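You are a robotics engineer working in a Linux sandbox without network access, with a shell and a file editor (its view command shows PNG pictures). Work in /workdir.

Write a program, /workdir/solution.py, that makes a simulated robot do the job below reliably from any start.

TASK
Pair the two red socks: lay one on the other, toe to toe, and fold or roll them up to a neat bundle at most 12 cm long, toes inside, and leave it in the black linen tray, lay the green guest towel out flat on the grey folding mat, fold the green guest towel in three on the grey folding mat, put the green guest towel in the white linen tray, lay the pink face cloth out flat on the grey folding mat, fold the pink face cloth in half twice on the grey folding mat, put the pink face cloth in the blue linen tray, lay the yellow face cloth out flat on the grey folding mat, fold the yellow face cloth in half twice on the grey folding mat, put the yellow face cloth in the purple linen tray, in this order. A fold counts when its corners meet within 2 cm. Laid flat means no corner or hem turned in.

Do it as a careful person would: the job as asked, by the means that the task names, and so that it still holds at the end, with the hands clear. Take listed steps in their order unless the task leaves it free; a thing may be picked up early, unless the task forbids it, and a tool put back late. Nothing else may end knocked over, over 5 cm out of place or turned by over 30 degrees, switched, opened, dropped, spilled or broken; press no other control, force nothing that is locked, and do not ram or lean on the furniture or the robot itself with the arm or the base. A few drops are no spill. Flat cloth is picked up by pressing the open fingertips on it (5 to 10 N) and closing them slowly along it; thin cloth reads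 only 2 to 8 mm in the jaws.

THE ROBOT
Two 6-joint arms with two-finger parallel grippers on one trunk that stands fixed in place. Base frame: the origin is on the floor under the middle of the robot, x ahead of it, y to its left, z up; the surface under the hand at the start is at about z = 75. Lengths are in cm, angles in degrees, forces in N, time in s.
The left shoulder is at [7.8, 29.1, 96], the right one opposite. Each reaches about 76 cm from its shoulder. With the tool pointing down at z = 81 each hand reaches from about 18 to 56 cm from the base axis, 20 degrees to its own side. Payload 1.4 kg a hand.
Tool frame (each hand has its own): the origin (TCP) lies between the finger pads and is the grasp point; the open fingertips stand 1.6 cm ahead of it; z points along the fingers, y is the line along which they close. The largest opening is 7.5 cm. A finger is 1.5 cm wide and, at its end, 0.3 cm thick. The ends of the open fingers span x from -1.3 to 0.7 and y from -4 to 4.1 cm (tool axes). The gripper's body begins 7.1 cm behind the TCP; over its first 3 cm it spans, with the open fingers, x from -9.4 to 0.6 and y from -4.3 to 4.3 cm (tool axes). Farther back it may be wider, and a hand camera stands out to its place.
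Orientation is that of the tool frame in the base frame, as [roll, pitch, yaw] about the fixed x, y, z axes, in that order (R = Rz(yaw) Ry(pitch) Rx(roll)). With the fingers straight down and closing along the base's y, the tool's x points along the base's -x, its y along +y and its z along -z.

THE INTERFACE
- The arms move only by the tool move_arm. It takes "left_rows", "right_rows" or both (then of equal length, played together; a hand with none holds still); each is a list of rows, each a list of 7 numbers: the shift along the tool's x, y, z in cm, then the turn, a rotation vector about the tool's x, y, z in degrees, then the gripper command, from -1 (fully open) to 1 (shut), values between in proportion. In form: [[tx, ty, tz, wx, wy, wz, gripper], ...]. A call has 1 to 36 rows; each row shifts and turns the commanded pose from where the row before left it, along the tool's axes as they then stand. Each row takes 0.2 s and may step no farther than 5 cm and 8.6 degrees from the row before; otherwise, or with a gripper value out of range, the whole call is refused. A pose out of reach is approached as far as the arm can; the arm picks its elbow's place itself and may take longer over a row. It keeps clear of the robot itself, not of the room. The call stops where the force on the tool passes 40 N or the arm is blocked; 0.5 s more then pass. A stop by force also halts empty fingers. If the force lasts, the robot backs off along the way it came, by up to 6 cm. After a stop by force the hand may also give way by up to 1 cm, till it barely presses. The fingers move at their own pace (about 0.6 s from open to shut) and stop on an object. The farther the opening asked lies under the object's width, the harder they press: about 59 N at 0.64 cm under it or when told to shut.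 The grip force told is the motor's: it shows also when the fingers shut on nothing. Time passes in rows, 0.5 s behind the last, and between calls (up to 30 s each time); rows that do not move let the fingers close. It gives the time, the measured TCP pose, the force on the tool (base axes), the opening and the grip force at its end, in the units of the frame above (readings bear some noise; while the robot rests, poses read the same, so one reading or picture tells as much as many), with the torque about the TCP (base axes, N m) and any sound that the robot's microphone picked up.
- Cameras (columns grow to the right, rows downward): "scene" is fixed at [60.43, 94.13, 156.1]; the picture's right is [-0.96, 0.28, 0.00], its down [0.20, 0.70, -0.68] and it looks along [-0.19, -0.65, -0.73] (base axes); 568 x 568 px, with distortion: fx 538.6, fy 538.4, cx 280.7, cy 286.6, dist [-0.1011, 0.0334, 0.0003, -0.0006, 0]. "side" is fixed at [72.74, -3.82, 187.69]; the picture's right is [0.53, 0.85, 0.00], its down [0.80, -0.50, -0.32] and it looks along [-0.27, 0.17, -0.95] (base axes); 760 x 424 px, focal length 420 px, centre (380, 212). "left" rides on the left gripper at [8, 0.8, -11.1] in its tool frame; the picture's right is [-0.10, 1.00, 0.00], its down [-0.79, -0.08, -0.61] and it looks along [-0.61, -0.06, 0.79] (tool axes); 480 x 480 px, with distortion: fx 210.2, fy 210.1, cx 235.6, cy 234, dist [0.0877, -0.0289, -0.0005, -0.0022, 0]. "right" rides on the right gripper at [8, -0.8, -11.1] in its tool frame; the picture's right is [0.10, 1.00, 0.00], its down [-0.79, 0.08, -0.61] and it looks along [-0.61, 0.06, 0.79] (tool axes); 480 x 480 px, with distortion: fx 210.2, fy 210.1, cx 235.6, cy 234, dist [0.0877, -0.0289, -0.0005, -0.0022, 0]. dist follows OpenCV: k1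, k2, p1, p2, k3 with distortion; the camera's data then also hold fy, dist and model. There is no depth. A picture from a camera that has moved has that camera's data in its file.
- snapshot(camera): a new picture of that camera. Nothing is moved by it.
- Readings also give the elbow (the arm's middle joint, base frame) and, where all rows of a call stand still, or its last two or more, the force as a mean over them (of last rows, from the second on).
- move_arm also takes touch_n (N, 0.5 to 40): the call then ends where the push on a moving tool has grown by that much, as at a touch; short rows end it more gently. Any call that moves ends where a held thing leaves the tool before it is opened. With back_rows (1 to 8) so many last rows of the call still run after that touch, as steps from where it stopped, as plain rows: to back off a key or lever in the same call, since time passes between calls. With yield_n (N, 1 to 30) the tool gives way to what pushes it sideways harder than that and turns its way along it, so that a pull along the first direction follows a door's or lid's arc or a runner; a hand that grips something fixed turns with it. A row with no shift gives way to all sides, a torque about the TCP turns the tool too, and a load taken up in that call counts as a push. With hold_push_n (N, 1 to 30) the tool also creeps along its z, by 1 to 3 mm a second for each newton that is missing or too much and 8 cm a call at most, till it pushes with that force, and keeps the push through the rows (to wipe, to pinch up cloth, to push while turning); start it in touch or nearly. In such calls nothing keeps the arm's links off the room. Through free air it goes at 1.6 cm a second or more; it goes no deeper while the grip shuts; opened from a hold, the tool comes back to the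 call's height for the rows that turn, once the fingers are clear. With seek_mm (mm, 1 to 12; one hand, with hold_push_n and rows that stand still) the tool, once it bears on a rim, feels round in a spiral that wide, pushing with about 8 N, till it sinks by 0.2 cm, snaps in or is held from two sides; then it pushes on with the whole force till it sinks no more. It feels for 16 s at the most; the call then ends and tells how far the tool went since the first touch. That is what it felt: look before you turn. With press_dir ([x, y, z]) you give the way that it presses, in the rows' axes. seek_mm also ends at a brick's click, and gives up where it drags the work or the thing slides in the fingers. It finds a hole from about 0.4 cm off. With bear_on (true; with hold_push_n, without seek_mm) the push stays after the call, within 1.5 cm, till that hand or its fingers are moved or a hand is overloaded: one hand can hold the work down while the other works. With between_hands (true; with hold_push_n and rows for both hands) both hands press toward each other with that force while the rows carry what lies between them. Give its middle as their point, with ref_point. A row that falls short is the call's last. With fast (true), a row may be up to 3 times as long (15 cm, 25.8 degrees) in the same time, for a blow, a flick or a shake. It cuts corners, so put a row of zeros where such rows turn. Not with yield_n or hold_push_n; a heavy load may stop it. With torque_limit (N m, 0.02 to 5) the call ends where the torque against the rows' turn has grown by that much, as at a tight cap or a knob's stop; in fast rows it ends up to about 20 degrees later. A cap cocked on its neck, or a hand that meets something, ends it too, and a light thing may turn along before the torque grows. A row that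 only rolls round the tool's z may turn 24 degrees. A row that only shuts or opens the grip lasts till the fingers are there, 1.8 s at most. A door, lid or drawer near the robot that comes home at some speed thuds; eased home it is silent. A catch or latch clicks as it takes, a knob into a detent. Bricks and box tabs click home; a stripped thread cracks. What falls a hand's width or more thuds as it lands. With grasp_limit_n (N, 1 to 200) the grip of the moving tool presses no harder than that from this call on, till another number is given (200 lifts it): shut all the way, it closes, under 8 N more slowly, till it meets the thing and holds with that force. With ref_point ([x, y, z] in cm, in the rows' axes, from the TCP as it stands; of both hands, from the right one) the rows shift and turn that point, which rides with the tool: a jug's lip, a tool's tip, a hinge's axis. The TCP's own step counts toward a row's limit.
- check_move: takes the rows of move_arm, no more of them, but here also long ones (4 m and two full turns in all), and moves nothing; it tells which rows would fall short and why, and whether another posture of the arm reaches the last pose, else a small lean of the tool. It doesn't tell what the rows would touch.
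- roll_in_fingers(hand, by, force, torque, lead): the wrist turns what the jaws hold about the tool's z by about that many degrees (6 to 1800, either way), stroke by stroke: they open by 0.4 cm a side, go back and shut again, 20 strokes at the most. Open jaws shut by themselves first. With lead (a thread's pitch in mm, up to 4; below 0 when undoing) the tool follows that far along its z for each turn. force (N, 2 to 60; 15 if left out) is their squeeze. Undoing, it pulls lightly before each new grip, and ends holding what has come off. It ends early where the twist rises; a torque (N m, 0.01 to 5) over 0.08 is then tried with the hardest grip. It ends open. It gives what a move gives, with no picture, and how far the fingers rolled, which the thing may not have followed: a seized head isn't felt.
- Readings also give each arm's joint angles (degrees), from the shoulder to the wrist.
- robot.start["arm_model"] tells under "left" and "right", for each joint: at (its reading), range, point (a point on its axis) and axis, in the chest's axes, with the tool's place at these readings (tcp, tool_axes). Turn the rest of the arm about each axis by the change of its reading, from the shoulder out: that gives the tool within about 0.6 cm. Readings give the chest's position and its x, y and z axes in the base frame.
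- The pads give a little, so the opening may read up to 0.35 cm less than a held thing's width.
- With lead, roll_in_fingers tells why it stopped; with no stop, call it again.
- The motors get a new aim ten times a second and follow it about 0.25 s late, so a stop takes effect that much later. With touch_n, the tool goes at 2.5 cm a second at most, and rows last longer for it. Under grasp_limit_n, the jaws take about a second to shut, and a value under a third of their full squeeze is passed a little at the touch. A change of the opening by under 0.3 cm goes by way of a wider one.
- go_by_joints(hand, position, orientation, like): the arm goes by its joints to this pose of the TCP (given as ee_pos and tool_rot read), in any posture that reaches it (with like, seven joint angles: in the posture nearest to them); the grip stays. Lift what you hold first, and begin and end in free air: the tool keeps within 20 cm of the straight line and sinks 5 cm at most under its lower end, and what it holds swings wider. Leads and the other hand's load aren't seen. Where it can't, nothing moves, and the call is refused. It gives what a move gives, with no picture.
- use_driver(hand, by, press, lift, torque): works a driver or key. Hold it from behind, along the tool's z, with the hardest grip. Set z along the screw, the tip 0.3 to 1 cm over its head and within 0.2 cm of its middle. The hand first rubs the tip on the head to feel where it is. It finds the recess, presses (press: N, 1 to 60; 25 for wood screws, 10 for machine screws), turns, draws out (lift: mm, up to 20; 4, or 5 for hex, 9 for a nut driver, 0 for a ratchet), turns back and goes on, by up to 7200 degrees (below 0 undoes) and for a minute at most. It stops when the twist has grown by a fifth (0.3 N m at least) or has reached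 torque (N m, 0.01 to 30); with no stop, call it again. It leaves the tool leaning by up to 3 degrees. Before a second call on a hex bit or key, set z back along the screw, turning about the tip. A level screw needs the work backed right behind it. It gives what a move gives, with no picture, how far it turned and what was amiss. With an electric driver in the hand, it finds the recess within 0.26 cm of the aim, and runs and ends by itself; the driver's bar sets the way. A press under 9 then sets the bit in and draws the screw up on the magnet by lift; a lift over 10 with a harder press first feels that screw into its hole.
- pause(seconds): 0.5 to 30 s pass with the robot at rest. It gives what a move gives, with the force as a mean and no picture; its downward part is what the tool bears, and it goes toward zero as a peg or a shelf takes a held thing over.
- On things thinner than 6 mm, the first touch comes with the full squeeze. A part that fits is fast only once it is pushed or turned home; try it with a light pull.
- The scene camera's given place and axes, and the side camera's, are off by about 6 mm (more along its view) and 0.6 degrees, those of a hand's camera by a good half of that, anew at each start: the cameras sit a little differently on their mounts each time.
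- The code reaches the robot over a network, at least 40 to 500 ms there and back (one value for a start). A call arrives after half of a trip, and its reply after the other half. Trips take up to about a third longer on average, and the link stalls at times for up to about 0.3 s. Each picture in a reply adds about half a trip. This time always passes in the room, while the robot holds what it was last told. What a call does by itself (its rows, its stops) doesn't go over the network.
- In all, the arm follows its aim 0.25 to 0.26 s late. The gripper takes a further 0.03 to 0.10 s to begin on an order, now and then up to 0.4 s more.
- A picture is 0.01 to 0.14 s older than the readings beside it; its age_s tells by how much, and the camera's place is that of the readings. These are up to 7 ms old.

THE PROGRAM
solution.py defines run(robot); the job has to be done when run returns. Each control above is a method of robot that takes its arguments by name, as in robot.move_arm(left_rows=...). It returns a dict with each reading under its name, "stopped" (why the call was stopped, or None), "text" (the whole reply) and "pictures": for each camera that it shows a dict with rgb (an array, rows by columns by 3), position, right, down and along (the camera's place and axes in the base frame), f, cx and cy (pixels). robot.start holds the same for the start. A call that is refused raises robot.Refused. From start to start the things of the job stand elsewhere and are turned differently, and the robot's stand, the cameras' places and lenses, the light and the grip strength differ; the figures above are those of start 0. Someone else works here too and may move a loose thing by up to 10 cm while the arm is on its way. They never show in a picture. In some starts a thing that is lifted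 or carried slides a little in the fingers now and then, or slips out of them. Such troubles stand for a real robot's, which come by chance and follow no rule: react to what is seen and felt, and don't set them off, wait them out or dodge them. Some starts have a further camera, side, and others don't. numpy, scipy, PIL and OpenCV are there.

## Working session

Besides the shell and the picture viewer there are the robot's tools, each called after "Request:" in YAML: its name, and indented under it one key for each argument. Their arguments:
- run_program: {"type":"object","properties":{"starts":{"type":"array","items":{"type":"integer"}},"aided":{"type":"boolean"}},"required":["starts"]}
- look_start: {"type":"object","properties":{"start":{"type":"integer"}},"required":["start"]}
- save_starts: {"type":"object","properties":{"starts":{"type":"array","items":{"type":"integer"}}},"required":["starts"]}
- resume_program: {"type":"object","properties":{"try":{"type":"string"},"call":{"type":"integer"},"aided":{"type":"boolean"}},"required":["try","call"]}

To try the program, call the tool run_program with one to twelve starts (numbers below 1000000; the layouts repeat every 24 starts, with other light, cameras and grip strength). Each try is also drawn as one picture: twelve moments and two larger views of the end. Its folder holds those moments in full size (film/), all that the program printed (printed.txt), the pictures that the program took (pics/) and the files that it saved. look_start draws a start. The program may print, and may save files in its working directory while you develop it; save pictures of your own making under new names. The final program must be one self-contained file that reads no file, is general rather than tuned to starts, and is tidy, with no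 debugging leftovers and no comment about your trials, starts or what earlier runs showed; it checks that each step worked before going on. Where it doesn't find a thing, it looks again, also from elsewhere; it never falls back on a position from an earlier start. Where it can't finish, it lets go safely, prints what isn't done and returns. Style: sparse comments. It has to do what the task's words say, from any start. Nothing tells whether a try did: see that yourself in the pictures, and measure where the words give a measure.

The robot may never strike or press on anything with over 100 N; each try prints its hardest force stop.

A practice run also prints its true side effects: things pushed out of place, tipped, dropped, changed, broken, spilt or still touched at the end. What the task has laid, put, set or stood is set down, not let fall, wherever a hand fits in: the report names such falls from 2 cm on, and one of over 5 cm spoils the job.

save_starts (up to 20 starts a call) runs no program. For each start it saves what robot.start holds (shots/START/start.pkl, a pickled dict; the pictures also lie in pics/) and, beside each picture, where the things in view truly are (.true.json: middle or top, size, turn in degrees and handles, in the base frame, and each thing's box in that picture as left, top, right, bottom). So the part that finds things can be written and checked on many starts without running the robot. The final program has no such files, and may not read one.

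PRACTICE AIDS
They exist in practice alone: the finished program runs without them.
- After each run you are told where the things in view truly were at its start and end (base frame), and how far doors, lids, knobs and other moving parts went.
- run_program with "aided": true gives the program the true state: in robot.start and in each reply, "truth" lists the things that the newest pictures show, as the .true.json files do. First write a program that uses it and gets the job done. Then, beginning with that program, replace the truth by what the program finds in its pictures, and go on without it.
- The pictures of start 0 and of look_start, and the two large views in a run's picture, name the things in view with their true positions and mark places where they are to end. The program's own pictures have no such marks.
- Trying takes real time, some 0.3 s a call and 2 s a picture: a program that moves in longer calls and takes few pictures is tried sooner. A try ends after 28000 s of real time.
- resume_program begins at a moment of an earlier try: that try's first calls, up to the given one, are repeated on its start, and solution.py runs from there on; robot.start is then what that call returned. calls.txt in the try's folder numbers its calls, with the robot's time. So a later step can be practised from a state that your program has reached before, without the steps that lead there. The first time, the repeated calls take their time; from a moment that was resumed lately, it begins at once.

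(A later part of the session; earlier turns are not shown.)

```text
truly, at the end (base frame, cm): linen sock top [70.8, 25.8, 75.4], turned -108.0 degrees; red sock middle [68.3, 25.9, 77.3], its own corners (two of the hem, then the upper outer ends) [[65.7, 23.7, 76.8], [73.3, 28.4, 75.5], [70.9, 26.3, 80.0], [70.6, 23.3, 78.3]], the middle of its top edge [70.4, 24.5, 77.8], 30% lying open; red sock middle [67.9, 24.2, 77.5], its own corners (two of the hem, then the upper outer ends) [[67.5, 24.0, 78.6], [72.9, 26.5, 75.5], [69.7, 26.3, 80.7], [70.4, 21.6, 78.7]], the middle of its top edge [70.0, 22.5, 76.6], 29% lying open; green guest towel middle [59.7, 0.1, 77.0], its own corners [[61.7, 6.8, 75.3], [69.2, 0.7, 75.7], [54.7, -16.0, 75.4], [47.9, 8.1, 75.6]], 34% lying open; grey folding mat top [34.0, -7.8, 75.3], turned 90.0 degrees; linen towel top [32.6, 23.9, 75.4], turned -90.0 degrees; pink face cloth middle [36.2, -0.3, 75.7], its own corners [[24.2, 11.4, 75.6], [48.5, 12.0, 75.6], [48.0, -12.7, 75.6], [23.6, -10.5, 75.6]], 95% lying open; linen pink top [26.0, 41.4, 75.4], turned -90.0 degrees; yellow face cloth middle [52.4, 5.9, 98.4], its own corners [[50.6, -7.5, 100.3], [47.4, 6.0, 100.6], [57.7, 12.9, 89.7], [51.8, 5.6, 94.4]], 28% lying open; linen yellow top [43.7, 41.6, 75.4], turned -91.0 degrees; white linen tray middle [32.6, 23.9, 76.5], turned -90.0 degrees; black linen tray middle [70.8, 25.8, 76.5], turned -108.0 degrees; light switch rocker middle [83.5, -20.0, 119.3], turned to -7.0 degrees (shut -7.0, open 7.0); purple linen tray middle [43.7, 41.6, 76.5], turned -91.0 degrees
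truly, parts that move: light switch rocker turns from -7 (shut) to 7 (open) degrees: -7 at the start, -7 to -7 on the way, -7 at the end

start 5: the program ran to its end; ended at 318 s after 177 calls; force stops 0; side effects: wash green is still touched; picture: runs/007_start5/film.png
truly, at the start (base frame, cm): linen sock top [65.7, 47.6, 75.4], turned 157.0 degrees; red sock middle [26.6, 19.3, 75.7], its own corners (two of the hem, then the upper outer ends) [[18.6, 7.2, 75.8], [32.6, 16.5, 75.8], [30.8, 34.0, 75.8], [25.2, 33.0, 76.0]], the middle of its top edge [25.3, 16.8, 75.4], 100% lying open; red sock middle [42.3, 18.8, 75.7], its own corners (two of the hem, then the upper outer ends) [[36.2, 5.6, 75.8], [48.7, 16.9, 75.8], [44.3, 33.9, 75.8], [38.9, 32.2, 76.0]], the middle of its top edge [41.4, 16.1, 75.4], 100% lying open; green guest towel middle [60.9, 28.8, 77.1], its own corners [[61.9, 36.7, 75.3], [70.2, 30.3, 75.7], [55.8, 18.3, 75.4], [48.8, 35.5, 75.7]], 31% lying open; grey folding mat top [34.0, 17.2, 75.3], turned 90.0 degrees; linen towel top [33.0, 48.7, 75.4], turned -90.0 degrees; pink face cloth middle [38.6, -16.2, 77.2], its own corners [[32.7, -8.4, 76.1], [35.3, -17.4, 75.3], [43.7, -20.0, 78.8], [37.5, -6.0, 75.3]], 26% lying open; linen pink top [25.1, 66.9, 75.4], turned -93.0 degrees; yellow face cloth middle [56.9, -5.3, 76.9], its own corners [[66.5, -2.8, 77.2], [63.9, -9.9, 75.7], [54.1, -17.8, 76.0], [58.6, 2.9, 75.5]], 31% lying open; linen yellow top [44.0, 66.4, 75.4], turned -90.0 degrees; white linen tray middle [33.0, 48.7, 76.5], turned -90.0 degrees
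truly, at the end (base frame, cm): linen sock top [65.7, 47.6, 75.4], turned 157.0 degrees; red sock middle [63.9, 48.5, 77.3], its own corners (two of the hem, then the upper outer ends) [[60.5, 46.9, 77.8], [59.5, 49.3, 79.4], [59.8, 49.0, 75.9], [61.9, 44.6, 76.3]], the middle of its top edge [65.5, 47.1, 77.9], 27% lying open; red sock middle [64.8, 47.1, 77.0], its own corners (two of the hem, then the upper outer ends) [[62.7, 46.2, 77.8], [62.5, 47.9, 80.4], [60.0, 49.0, 75.6], [61.6, 46.3, 75.5]], the middle of its top edge [64.7, 44.0, 75.9], 29% lying open; green guest towel middle [36.9, 9.5, 76.5], its own corners [[24.5, 2.4, 76.2], [40.3, 10.8, 77.6], [49.1, -1.6, 75.6], [24.2, -1.0, 75.6]], 51% lying open; grey folding mat top [34.0, 17.2, 75.3], turned 90.0 degrees; linen towel top [33.0, 48.7, 75.4], turned -90.0 degrees; pink face cloth middle [38.6, -16.2, 77.2], its own corners [[32.7, -8.4, 76.1], [35.3, -17.4, 75.3], [43.7, -20.0, 78.8], [37.5, -6.0, 75.3]], 26% lying open; linen pink top [25.1, 66.9, 75.4], turned -93.0 degrees; yellow face cloth middle [34.4, 16.6, 75.9], its own corners [[44.7, 23.7, 75.9], [28.3, 13.4, 76.6], [22.3, 21.1, 75.6], [46.5, 22.8, 75.9]], 51% lying open; linen yellow top [44.0, 66.4, 75.4], turned -90.0 degrees; white linen tray middle [33.0, 48.7, 76.5], turned -90.0 degrees; black linen tray middle [65.7, 47.6, 76.5], turned 157.0 degrees
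truly, parts that move: light switch rocker turns from -7 (shut) to 7 (open) degrees: -7 at the start, -7 to -7 on the way, -7 at the end

start 6: the program ran to its end; ended at 302 s after 169 calls; force stops 0; side effects: none; picture: runs/007_start6/film.png
truly, at the start (base frame, cm): linen sock top [67.7, 37.3, 75.4], turned 50.0 degrees; red sock middle [27.4, 6.4, 75.7], its own corners (two of the hem, then the upper outer ends) [[20.0, -6.1, 75.8], [33.5, 3.9, 75.8], [30.8, 21.3, 75.8], [25.3, 20.0, 76.0]], the middle of its top edge [26.2, 3.8, 75.4], 100% lying open; red sock middle [43.3, 4.6, 75.7], its own corners (two of the hem, then the upper outer ends) [[37.3, -8.6, 75.8], [49.7, 2.8, 75.8], [45.3, 19.7, 75.8], [39.9, 18.0, 76.0]], the middle of its top edge [42.4, 1.9, 75.4], 100% lying open; green guest towel middle [61.6, 10.4, 77.0], its own corners [[64.8, 16.6, 75.3], [71.1, 9.1, 75.9], [53.0, 2.0, 75.4], [52.2, 19.9, 75.3]], 31% lying open; grey folding mat top [34.0, 2.2, 75.3], turned 90.0 degrees; linen towel top [32.4, 32.9, 75.4], turned -89.0 degrees; pink face cloth middle [38.7, -31.2, 76.9], its own corners [[31.1, -26.3, 76.1], [35.8, -33.5, 75.3], [35.4, -41.9, 75.2], [34.2, -23.3, 76.7]], 29% lying open; linen pink top [26.0, 51.4, 75.4], turned -90.0 degrees; yellow face cloth middle [61.5, -16.1, 76.5], its own corners [[70.2, -10.9, 75.7], [68.1, -21.3, 75.3], [60.7, -28.5, 75.3], [64.8, -6.6, 75.3]], 36% lying open; linen yellow top [44.5, 51.8, 75.4], turned -91.0 degrees; white linen tray middle [32.4, 32.9, 76.5], turned -89.0 degrees; blue linen tray middle [26.0, 51.4, 76.5], turned -90.0 degrees
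truly, at the end (base frame, cm): linen sock top [67.7, 37.3, 75.4], turned 50.0 degrees; red sock middle [42.1, 12.4, 76.0], its own corners (two of the hem, then the upper outer ends) [[36.1, 17.8, 75.6], [42.9, 9.3, 77.2], [45.9, 16.1, 75.4], [45.4, 16.5, 75.8]], the middle of its top edge [40.9, 9.9, 75.4], 49% lying open; red sock middle [58.3, 30.6, 76.2], its own corners (two of the hem, then the upper outer ends) [[50.0, 21.3, 76.0], [60.3, 27.7, 75.1], [68.3, 39.1, 75.7], [64.3, 41.3, 76.5]], the middle of its top edge [55.6, 30.3, 77.1], 77% lying open; green guest towel middle [38.7, 14.3, 77.8], its own corners [[49.4, 17.7, 75.7], [46.7, 18.6, 75.6], [49.8, 11.9, 78.7], [48.9, 17.1, 75.6]], 28% lying open; grey folding mat top [34.0, 2.2, 75.3], turned 90.0 degrees; linen towel top [32.4, 32.9, 75.4], turned -89.0 degrees; pink face cloth middle [36.2, -0.2, 75.7], its own corners [[25.6, 13.3, 75.9], [22.3, -10.5, 75.6], [46.9, -13.7, 75.6], [48.8, 10.9, 76.3]], 100% lying open; linen pink top [26.0, 51.4, 75.4], turned -90.0 degrees; yellow face cloth middle [29.3, -3.5, 76.5], its own corners [[22.8, -19.8, 76.0], [41.4, -4.2, 76.7], [30.1, 13.4, 78.4], [37.3, -8.4, 76.1]], 56% lying open; linen yellow top [44.5, 51.8, 75.4], turned -91.0 degrees; white linen tray middle [32.4, 32.9, 76.5], turned -89.0 degrees; blue linen tray middle [26.0, 51.4, 76.5], turned -90.0 degrees; address label middle [37.5, 68.0, 82.5], turned -90.0 degrees; purple linen tray middle [44.5, 51.8, 76.5], turned -91.0 degrees; label feeder middle [40.1, 68.0, 78.7], turned -90.0 degrees; red tape gun middle [35.4, 82.9, 77.9], turned 2.0 degrees
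truly, parts that move: light switch rocker turns from -7 (shut) to 7 (open) degrees: -7 at the start, -7 to -7 on the way, -7 at the end

start 7: the program ran to its end; ended at 343 s after 180 calls; force stops 1, the hardest at 52 N; side effects: wash pink is still touched; wash yellow is still touched; picture: runs/007_start7/film.png
truly, at the start (base frame, cm): linen sock top [65.7, 27.6, 75.4], turned -37.0 degrees; red sock middle [26.6, -8.8, 75.7], its own corners (two of the hem, then the upper outer ends) [[18.2, -20.7, 75.8], [32.5, -11.8, 75.8], [31.3, 5.6, 75.8], [25.7, 4.9, 76.0]], the middle of its top edge [25.2, -11.3, 75.4], 100% lying open; red sock middle [43.1, -11.6, 75.7], its own corners (two of the hem, then the upper outer ends) [[36.7, -24.5, 75.6], [49.4, -13.6, 75.8], [45.5, 3.4, 75.8], [40.0, 1.8, 76.0]], the middle of its top edge [42.1, -14.3, 75.4], 100% lying open; green guest towel middle [58.5, -0.9, 77.0], its own corners [[64.1, 9.4, 75.3], [68.5, -0.9, 75.9], [51.4, -9.3, 75.4], [47.0, 7.5, 75.6]], 34% lying open; grey folding mat top [34.0, -7.8, 75.3], turned 90.0 degrees; linen towel top [32.6, 23.2, 75.4], turned -91.0 degrees; pink face cloth middle [38.6, -41.1, 77.1], its own corners [[29.8, -37.6, 76.5], [35.2, -43.4, 75.3], [42.1, -40.7, 79.4], [34.2, -31.9, 76.4]], 25% lying open; linen pink top [25.4, 41.9, 75.4], turned -91.0 degrees; yellow face cloth middle [62.6, -32.4, 76.9], its own corners [[72.2, -31.2, 78.1], [68.3, -37.9, 75.3], [58.5, -44.5, 76.6], [66.4, -24.9, 75.3]], 31% lying open; linen yellow top [44.0, 41.4, 75.4], turned -90.0 degrees; white linen tray middle [32.6, 23.2, 76.5], turned -91.0 degrees; blue linen tray middle [25.4, 41.9, 76.5], turned -91.0 degrees; purple linen tray middle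 [44.0, 41.4, 76.5], turned -90.0 degrees; black linen tray middle [65.7, 27.6, 76.5], turned -37.0 degrees
truly, at the end (base frame, cm): linen sock top [65.7, 27.6, 75.4], turned -37.0 degrees; red sock middle [65.7, 26.6, 77.8], its own corners (two of the hem, then the upper outer ends) [[63.9, 26.8, 77.9], [60.3, 25.3, 78.8], [63.8, 29.8, 75.5], [65.6, 28.0, 75.5]], the middle of its top edge [66.1, 25.5, 76.2], 30% lying open; red sock middle [65.2, 28.0, 78.1], its own corners (two of the hem, then the upper outer ends) [[61.9, 32.3, 75.5], [60.1, 27.5, 79.6], [63.1, 29.9, 75.5], [64.1, 25.6, 75.5]], the middle of its top edge [66.2, 25.8, 78.8], 33% lying open; green guest towel middle [58.5, -0.9, 77.0], its own corners [[64.1, 9.4, 75.3], [68.5, -0.9, 75.9], [51.4, -9.2, 75.4], [46.9, 7.4, 75.6]], 34% lying open; grey folding mat top [34.0, -7.8, 75.3], turned 90.0 degrees; linen towel top [32.6, 23.2, 75.4], turned -91.0 degrees; pink face cloth middle [35.4, -0.6, 75.6], its own corners [[47.4, 11.5, 75.6], [47.4, -13.2, 75.6], [23.3, -12.1, 76.0], [22.7, 11.3, 75.6]], 99% lying open; linen pink top [25.4, 41.9, 75.4], turned -91.0 degrees; yellow face cloth middle [35.6, 1.8, 76.3], its own corners [[26.6, -8.5, 76.6], [47.7, -9.4, 77.2], [45.7, 14.1, 75.6], [23.8, 10.3, 76.2]], 90% lying open; linen yellow top [44.0, 41.4, 75.4], turned -90.0 degrees; white linen tray middle [32.6, 23.2, 76.5], turned -91.0 degrees; blue linen tray middle [25.4, 41.9, 76.5], turned -91.0 degrees; purple linen tray middle [44.0, 41.4, 76.5], turned -90.0 degrees; black linen tray middle [65.7, 27.6, 76.5], turned -37.0 degrees
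truly, parts that move: light switch rocker turns from -7 (shut) to 7 (open) degrees: -7 at the start, -7 to -7 on the way, -7 at the end

start 8: the program ran to its end; ended at 328 s after 195 calls; force stops 0; side effects: none; picture: runs/007_start8/film.png
truly, at the start (base frame, cm): linen sock top [66.9, 27.2, 75.4], turned 122.0 degrees; red sock middle [28.3, -13.7, 75.7], its own corners (two of the hem, then the upper outer ends) [[20.9, -26.2, 75.8], [34.4, -16.2, 75.8], [31.8, 1.1, 75.8], [26.2, 0.0, 76.0]], the middle of its top edge [27.0, -16.3, 75.4], 100% lying open; red sock middle [43.4, -8.2, 75.7], its own corners (two of the hem, then the upper outer ends) [[37.3, -21.5, 75.8], [49.8, -10.1, 75.8], [45.4, 6.9, 75.9], [40.0, 5.1, 76.0]], the middle of its top edge [42.5, -10.9, 75.4], 100% lying open; green guest towel middle [64.9, 0.3, 77.0], its own corners [[72.0, 8.4, 75.3], [73.7, -2.6, 75.7], [55.1, -7.0, 75.4], [57.0, 11.6, 75.3]], 32% lying open; grey folding mat top [34.0, -7.8, 75.3], turned 90.0 degrees; linen towel top [33.0, 23.7, 75.4], turned -90.0 degrees; pink face cloth middle [34.5, -40.7, 77.1], its own corners [[26.0, -37.6, 76.6], [31.2, -43.1, 75.3], [36.1, -39.4, 79.6], [30.2, -31.7, 75.9]], 24% lying open; linen pink top [26.0, 41.4, 75.4], turned -90.0 degrees; yellow face cloth middle [58.5, -29.0, 76.8], its own corners [[66.5, -23.5, 75.3], [66.3, -32.3, 75.3], [58.8, -42.3, 76.0], [58.9, -19.8, 76.1]], 33% lying open; linen yellow top [44.0, 41.4, 75.4], turned -90.0 degrees; white linen tray middle [33.0, 23.7, 76.5], turned -90.0 degrees; blue linen tray middle [26.0, 41.4, 76.5], turned -90.0 degrees
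truly, at the end (base frame, cm): linen sock top [66.9, 27.2, 75.4], turned 122.0 degrees; red sock middle [68.0, 26.1, 77.3], its own corners (two of the hem, then the upper outer ends) [[65.3, 26.4, 77.2], [65.7, 27.2, 81.2], [63.3, 27.6, 75.6], [64.8, 23.0, 75.7]], the middle of its top edge [67.6, 23.6, 76.0], 30% lying open; red sock middle [67.6, 26.7, 77.1], its own corners (two of the hem, then the upper outer ends) [[62.3, 27.3, 76.7], [64.4, 26.5, 80.1], [63.5, 28.3, 75.6], [64.2, 23.6, 76.8]], the middle of its top edge [70.3, 25.0, 77.4], 32% lying open; green guest towel middle [37.1, -8.2, 76.1], its own corners [[49.3, 11.4, 75.6], [24.8, 10.9, 76.9], [23.7, -26.4, 75.9], [48.8, -28.2, 76.4]], 94% lying open; grey folding mat top [34.0, -7.8, 75.3], turned 90.0 degrees; linen towel top [33.0, 23.7, 75.4], turned -90.0 degrees; pink face cloth middle [35.1, -5.5, 77.6], its own corners [[35.1, -10.6, 77.6], [34.9, -21.1, 76.6], [23.9, -7.3, 78.7], [32.8, 9.7, 76.5]], 58% lying open; linen pink top [26.0, 41.4, 75.4], turned -90.0 degrees; yellow face cloth middle [28.8, -5.9, 76.1], its own corners [[30.5, 10.8, 75.6], [32.7, -3.6, 75.6], [28.6, -21.0, 75.6], [30.6, -10.7, 76.2]], 53% lying open; linen yellow top [44.0, 41.4, 75.4], turned -90.0 degrees; blue linen tray middle [26.0, 41.4, 76.5], turned -90.0 degrees; address label middle [37.5, 58.0, 82.5], turned -90.0 degrees; label feeder middle [40.1, 58.0, 78.7], turned -90.0 degrees; purple linen tray middle [44.0, 41.4, 76.5], turned -90.0 degrees; white linen tray middle [33.0, 23.7, 76.5], turned -90.0 degrees; red tape gun middle [35.3, 72.9, 77.9], turned 2.0 degrees
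truly, parts that move: light switch rocker turns from -7 (shut) to 7 (open) degrees: -7 at the start, -7 to -7 on the way, -7 at the end

start 12: the program ran to its end; ended at 301 s after 170 calls; force stops 0; side effects: wash pink is still touched; picture: runs/007_start12/film.png
truly, at the start (base frame, cm): linen sock top [67.0, 57.1, 75.4], turned -135.0 degrees; red sock middle [27.5, 13.7, 75.7], its own corners (two of the hem, then the upper outer ends) [[21.7, 0.3, 75.8], [33.9, 11.9, 75.8], [29.2, 28.8, 75.8], [23.8, 26.9, 76.0]], the middle of its top edge [26.6, 10.9, 75.4], 100% lying open; red sock middle [43.4, 11.7, 75.7], its own corners (two of the hem, then the upper outer ends) [[37.3, -1.5, 75.8], [49.8, 9.9, 75.8], [45.4, 26.8, 75.9], [40.0, 25.1, 76.0]], the middle of its top edge [42.5, 9.0, 75.4], 100% lying open; green guest towel middle [62.0, 19.6, 77.0], its own corners [[61.2, 28.0, 75.3], [71.1, 23.5, 75.9], [57.5, 8.1, 75.4], [48.2, 23.3, 76.9]], 33% lying open; grey folding mat top [34.0, 12.2, 75.3], turned 90.0 degrees; linen towel top [33.0, 43.7, 75.4], turned -90.0 degrees; pink face cloth middle [34.8, -20.5, 77.1], its own corners [[26.2, -17.2, 76.7], [31.3, -22.8, 75.3], [36.9, -18.7, 79.5], [30.2, -11.6, 76.4]], 24% lying open; linen pink top [26.0, 61.4, 75.4], turned -90.0 degrees; yellow face cloth middle [58.6, -10.8, 76.8], its own corners [[67.3, -5.6, 76.9], [65.8, -14.2, 75.3], [58.1, -23.2, 75.5], [61.1, -1.6, 75.3]], 34% lying open; linen yellow top [44.0, 61.4, 75.4], turned -90.0 degrees; white linen tray middle [33.0, 43.7, 76.5], turned -90.0 degrees; blue linen tray middle [26.0, 61.4, 76.5], turned -90.0 degrees
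truly, at the end (base frame, cm): linen sock top [67.0, 57.1, 75.4], turned -135.0 degrees; red sock middle [63.7, 55.1, 77.3], its own corners (two of the hem, then the upper outer ends) [[60.4, 54.5, 77.1], [59.2, 56.2, 79.9], [60.8, 55.8, 75.5], [63.3, 50.8, 76.0]], the middle of its top edge [63.4, 52.0, 77.0], 31% lying open; red sock middle [63.3, 55.6, 77.1], its own corners (two of the hem, then the upper outer ends) [[59.0, 54.7, 75.8], [58.3, 56.6, 78.7], [60.3, 55.3, 75.6], [62.8, 51.5, 76.8]], the middle of its top edge [64.2, 53.9, 77.9], 28% lying open; green guest towel middle [34.9, 41.4, 77.2], its own corners [[50.6, 35.7, 78.7], [26.5, 28.5, 75.6], [30.5, 46.0, 75.7], [43.9, 49.5, 77.5]], 42% lying open; grey folding mat top [34.0, 12.2, 75.3], turned 90.0 degrees; linen towel top [33.0, 43.7, 75.4], turned -90.0 degrees; pink face cloth middle [34.4, 4.7, 75.9], its own corners [[23.2, -3.5, 76.8], [23.3, 15.3, 75.6], [43.1, 15.9, 75.6], [44.2, -6.5, 76.7]], 81% lying open; linen pink top [26.0, 61.4, 75.4], turned -90.0 degrees; yellow face cloth middle [58.6, -10.7, 76.8], its own corners [[67.3, -5.6, 76.9], [65.8, -14.2, 75.3], [58.1, -23.2, 75.6], [61.2, -1.5, 75.3]], 34% lying open; linen yellow top [44.0, 61.4, 75.4], turned -90.0 degrees
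truly, parts that move: light switch rocker turns from -7 (shut) to 7 (open) degrees: -7 at the start, -7 to -7 on the way, -7 at the end

start 13: the program ran to its end; ended at 293 s after 151 calls; force stops 1, the hardest at 46 N; side effects: none; picture: runs/007_start13/film.png
truly, at the start (base frame, cm): linen sock top [64.7, 34.2, 75.4], turned -98.0 degrees; red sock middle [25.4, 6.0, 75.7], its own corners (two of the hem, then the upper outer ends) [[18.9, -7.1, 75.8], [31.7, 3.9, 75.8], [27.9, 21.0, 75.8], [22.4, 19.4, 76.0]], the middle of its top edge [24.4, 3.3, 75.4], 100% lying open; red sock middle [41.3, -0.7, 75.7], its own corners (two of the hem, then the upper outer ends) [[34.7, -13.7, 75.8], [47.6, -2.8, 75.8], [43.9, 14.3, 75.8], [38.4, 12.8, 76.0]], the middle of its top edge [40.2, -3.3, 75.4], 100% lying open; green guest towel middle [59.1, 10.0, 77.7], its own corners [[61.0, 18.8, 75.3], [67.5, 10.4, 75.6], [50.9, -0.5, 75.7], [62.5, 16.3, 80.3]], 22% lying open; grey folding mat top [34.0, 2.2, 75.3], turned 90.0 degrees; linen towel top [33.0, 33.7, 75.4], turned -90.0 degrees; pink face cloth middle [36.1, -31.5, 77.0], its own corners [[28.5, -26.5, 76.0], [33.1, -33.5, 75.3], [30.7, -41.2, 77.1], [32.5, -22.3, 76.7]], 29% lying open; linen pink top [23.8, 53.1, 75.4], turned -89.0 degrees; yellow face cloth middle [60.9, -16.2, 76.9], its own corners [[70.7, -14.7, 76.9], [66.8, -21.4, 75.4], [56.6, -28.0, 76.3], [64.2, -8.7, 75.4]], 31% lying open; linen yellow top [42.9, 51.9, 75.4], turned -91.0 degrees; white linen tray middle [33.0, 33.7, 76.5], turned -90.0 degrees; blue linen tray middle [23.8, 53.1, 76.5], turned -89.0 degrees
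truly, at the end (base frame, cm): linen sock top [64.7, 34.2, 75.4], turned -98.0 degrees; red sock middle [63.0, 33.7, 76.8], its own corners (two of the hem, then the upper outer ends) [[59.6, 34.4, 76.7], [70.4, 36.6, 77.0], [57.3, 34.3, 78.7], [57.4, 31.1, 78.9]], the middle of its top edge [66.4, 31.6, 78.0], 48% lying open; red sock middle [64.3, 34.2, 77.0], its own corners (two of the hem, then the upper outer ends) [[65.4, 37.0, 77.0], [69.2, 36.9, 76.7], [61.0, 35.9, 79.5], [62.4, 34.7, 78.7]], the middle of its top edge [65.5, 31.8, 77.4], 36% lying open; green guest towel middle [57.7, 9.9, 76.9], its own corners [[61.0, 18.9, 75.3], [67.5, 10.4, 75.6], [52.2, -5.7, 75.4], [45.7, 18.2, 75.6]], 36% lying open; grey folding mat top [34.0, 2.2, 75.3], turned 90.0 degrees; linen towel top [33.0, 33.7, 75.4], turned -90.0 degrees; pink face cloth middle [25.1, 55.3, 77.4], its own corners [[32.1, 63.9, 76.3], [29.3, 57.9, 75.9], [23.4, 46.2, 76.2], [28.5, 44.2, 79.1]], 39% lying open; linen pink top [23.8, 53.1, 75.4], turned -89.0 degrees; yellow face cloth middle [32.5, -3.0, 76.6], its own corners [[39.0, -18.0, 75.6], [31.0, -4.9, 75.9], [28.5, 14.5, 76.4], [38.8, -5.2, 75.6]], 44% lying open; linen yellow top [42.9, 51.9, 75.4], turned -91.0 degrees; white linen tray middle [33.0, 33.7, 76.5], turned -90.0 degrees; blue linen tray middle [23.8, 53.1, 76.5], turned -89.0 degrees; purple linen tray middle [42.9, 51.9, 76.5], turned -91.0 degrees; black linen tray middle [64.7, 34.2, 76.5], turned -98.0 degrees
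truly, parts that move: light switch rocker turns from -7 (shut) to 7 (open) degrees: -7 at the start, -7 to -7 on the way, -7 at the end

start 15: the program ran to its end; ended at 358 s after 197 calls; force stops 0; side effects: wash pink is still touched; picture: runs/007_start15/film.png
truly, at the start (base frame, cm): linen sock top [68.3, 43.5, 75.4], turned -123.0 degrees; red sock middle [26.4, 9.5, 75.7], its own corners (two of the hem, then the upper outer ends) [[19.8, -3.4, 75.8], [32.7, 7.4, 75.8], [29.0, 24.5, 75.8], [23.5, 23.0, 76.0]], the middle of its top edge [25.3, 6.9, 75.4], 100% lying open; red sock middle [42.3, 16.5, 75.7], its own corners (two of the hem, then the upper outer ends) [[35.7, 3.6, 75.8], [48.5, 14.4, 75.8], [44.9, 31.5, 75.9], [39.4, 30.0, 76.0]], the middle of its top edge [41.2, 13.9, 75.4], 100% lying open; green guest towel middle [61.5, 17.9, 77.0], its own corners [[63.3, 26.3, 75.3], [71.1, 19.1, 75.8], [55.5, 7.3, 75.4], [49.4, 24.8, 75.6]], 32% lying open; grey folding mat top [34.0, 12.2, 75.3], turned 90.0 degrees; linen towel top [33.0, 43.7, 75.4], turned -90.0 degrees; pink face cloth middle [34.2, -20.8, 77.0], its own corners [[27.7, -14.5, 76.2], [31.1, -22.3, 75.3], [27.7, -30.3, 75.3], [31.5, -13.1, 76.1]], 30% lying open; linen pink top [25.5, 61.4, 75.4], turned -90.0 degrees; yellow face cloth middle [58.3, -7.8, 76.7], its own corners [[67.3, -4.3, 76.6], [64.0, -13.1, 75.8], [57.0, -20.0, 75.3], [61.9, 1.4, 75.3]], 33% lying open; linen yellow top [44.0, 61.4, 75.4], turned -90.0 degrees; white linen tray middle [33.0, 43.7, 76.5], turned -90.0 degrees; blue linen tray middle [25.5, 61.4, 76.5], turned -90.0 degrees
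truly, at the end (base frame, cm): linen sock top [68.3, 43.5, 75.4], turned -123.0 degrees; red sock middle [65.9, 42.5, 76.7], its own corners (two of the hem, then the upper outer ends) [[64.4, 42.2, 76.9], [71.7, 47.6, 75.7], [58.4, 42.0, 79.0], [61.0, 38.7, 79.7]], the middle of its top edge [70.7, 41.4, 76.8], 49% lying open; red sock middle [67.5, 44.1, 77.0], its own corners (two of the hem, then the upper outer ends) [[67.6, 46.4, 76.6], [69.5, 48.4, 75.7], [66.2, 45.8, 79.2], [68.6, 42.1, 78.4]], the middle of its top edge [69.6, 42.7, 77.3], 36% lying open; green guest towel middle [34.1, 34.4, 76.7], its own corners [[23.7, 32.2, 76.3], [47.6, 31.7, 75.6], [35.5, 50.8, 75.7], [24.8, 42.2, 76.6]], 50% lying open; grey folding mat top [34.0, 12.2, 75.3], turned 90.0 degrees; linen towel top [33.0, 43.8, 75.4], turned -90.0 degrees; pink face cloth middle [37.4, 9.7, 76.1], its own corners [[24.9, 16.3, 76.5], [35.1, 4.4, 78.0], [49.1, 14.9, 76.9], [49.2, 15.8, 76.8]], 52% lying open; linen pink top [25.5, 61.4, 75.4], turned -90.0 degrees; yellow face cloth middle [58.3, -7.8, 76.8], its own corners [[67.3, -4.3, 76.6], [64.0, -13.1, 75.8], [57.0, -20.0, 75.3], [61.9, 1.4, 75.3]], 33% lying open; linen yellow top [44.0, 61.4, 75.4], turned -90.0 degrees; white linen tray middle [33.0, 43.8, 76.5], turned -90.0 degrees
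truly, parts that move: light switch rocker turns from -7 (shut) to 7 (open) degrees: -7 at the start, -7 to -7 on the way, -7 at the end

start 17: the program ran to its end; ended at 315 s after 185 calls; force stops 0; side effects: linen towel is still touched; picture: runs/007_start17/film.png
truly, at the start (base frame, cm): linen sock top [67.5, 3.3, 75.4], turned -131.0 degrees; red sock middle [26.9, -27.9, 75.7], its own corners (two of the hem, then the upper outer ends) [[18.6, -39.9, 75.8], [32.8, -30.9, 75.8], [31.5, -13.4, 75.8], [25.9, -14.2, 76.0]], the middle of its top edge [25.5, -30.4, 75.4], 100% lying open; red sock middle [43.8, -26.8, 75.7], its own corners (two of the hem, then the upper outer ends) [[37.1, -39.7, 75.9], [50.0, -28.9, 75.9], [46.2, -11.8, 75.9], [40.8, -13.4, 76.0]], the middle of its top edge [42.7, -29.5, 75.4], 100% lying open; green guest towel middle [61.5, -21.6, 77.9], its own corners [[62.5, -14.4, 75.3], [69.8, -21.3, 75.8], [54.2, -32.8, 75.4], [65.0, -16.0, 80.0]], 21% lying open; grey folding mat top [34.0, -27.8, 75.3], turned 90.0 degrees; linen towel top [33.0, 3.7, 75.4], turned -90.0 degrees; pink face cloth middle [34.3, -59.9, 77.0], its own corners [[27.6, -53.7, 76.0], [31.1, -61.5, 75.3], [30.6, -71.0, 75.4], [30.6, -52.2, 76.8]], 29% lying open; linen pink top [26.0, 21.4, 75.4], turned -90.0 degrees; yellow face cloth middle [60.6, -47.1, 76.9], its own corners [[70.2, -43.7, 77.5], [67.9, -52.5, 75.3], [54.5, -58.5, 75.3], [64.3, -41.7, 76.0]], 35% lying open; linen yellow top [45.0, 21.8, 75.4], turned -91.0 degrees; white linen tray middle [33.0, 3.7, 76.5], turned -90.0 degrees; blue linen tray middle [26.0, 21.4, 76.5], turned -90.0 degrees; purple linen tray middle [45.0, 21.8, 76.5], turned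 -91.0 degrees; address label middle [37.5, 38.0, 82.5], turned -90.0 degrees
truly, at the end (base frame, cm): linen sock top [67.5, 3.3, 75.4], turned -131.0 degrees; red sock middle [64.8, 3.0, 77.1], its own corners (two of the hem, then the upper outer ends) [[68.1, 8.2, 75.8], [65.1, 3.7, 80.2], [63.6, -6.6, 76.3], [59.3, -3.5, 75.4]], the middle of its top edge [64.3, 7.3, 76.1], 50% lying open; red sock middle [65.8, 2.5, 76.9], its own corners (two of the hem, then the upper outer ends) [[69.0, 3.9, 75.6], [65.9, 5.5, 81.0], [65.0, -6.3, 77.5], [61.3, -3.1, 76.1]], the middle of its top edge [66.0, 5.6, 76.5], 46% lying open; green guest towel middle [39.7, -15.5, 76.8], its own corners [[41.4, -23.0, 78.5], [50.1, -18.3, 77.6], [50.5, -9.8, 75.6], [25.8, -9.4, 77.6]], 37% lying open; grey folding mat top [34.0, -27.8, 75.3], turned 90.0 degrees; linen towel top [32.0, 2.3, 75.8], turned -90.0 degrees; pink face cloth middle [34.2, -59.9, 77.0], its own corners [[27.5, -53.8, 76.0], [31.1, -61.5, 75.3], [30.6, -71.0, 75.3], [30.5, -52.1, 76.0]], 31% lying open; linen pink top [26.0, 21.4, 75.4], turned -90.0 degrees; yellow face cloth middle [35.4, -19.9, 75.6], its own corners [[23.2, -32.2, 75.6], [23.3, -8.2, 75.8], [48.1, -7.6, 75.6], [45.8, -31.8, 76.4]], 96% lying open; linen yellow top [45.0, 21.8, 75.4], turned -91.0 degrees; white linen tray middle [32.0, 2.3, 76.9], turned -90.0 degrees; address label middle [37.5, 38.0, 82.5], turned -90.0 degrees; purple linen tray middle [45.0, 21.8, 76.5], turned -91.0 degrees; red tape gun middle [35.4, 52.9, 77.9], turned 2.0 degrees; black linen tray middle [67.5, 3.3, 76.5], turned -131.0 degrees; blue linen tray middle [26.0, 21.4, 76.5], turned -90.0 degrees
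truly, parts that move: brown carton right bottom flap turns from 90 (shut) to 0 (open) degrees: -0 at the start, -0 to -0 on the way, -0 at the end; brown carton back bottom flap turns from 90 (shut) to 0 (open) degrees: 0 at the start, 0 to 0 on the way, 0 at the end; light switch rocker turns from -7 (shut) to 7 (open) degrees: -7 at the start, -7 to -7 on the way, -7 at the end
```

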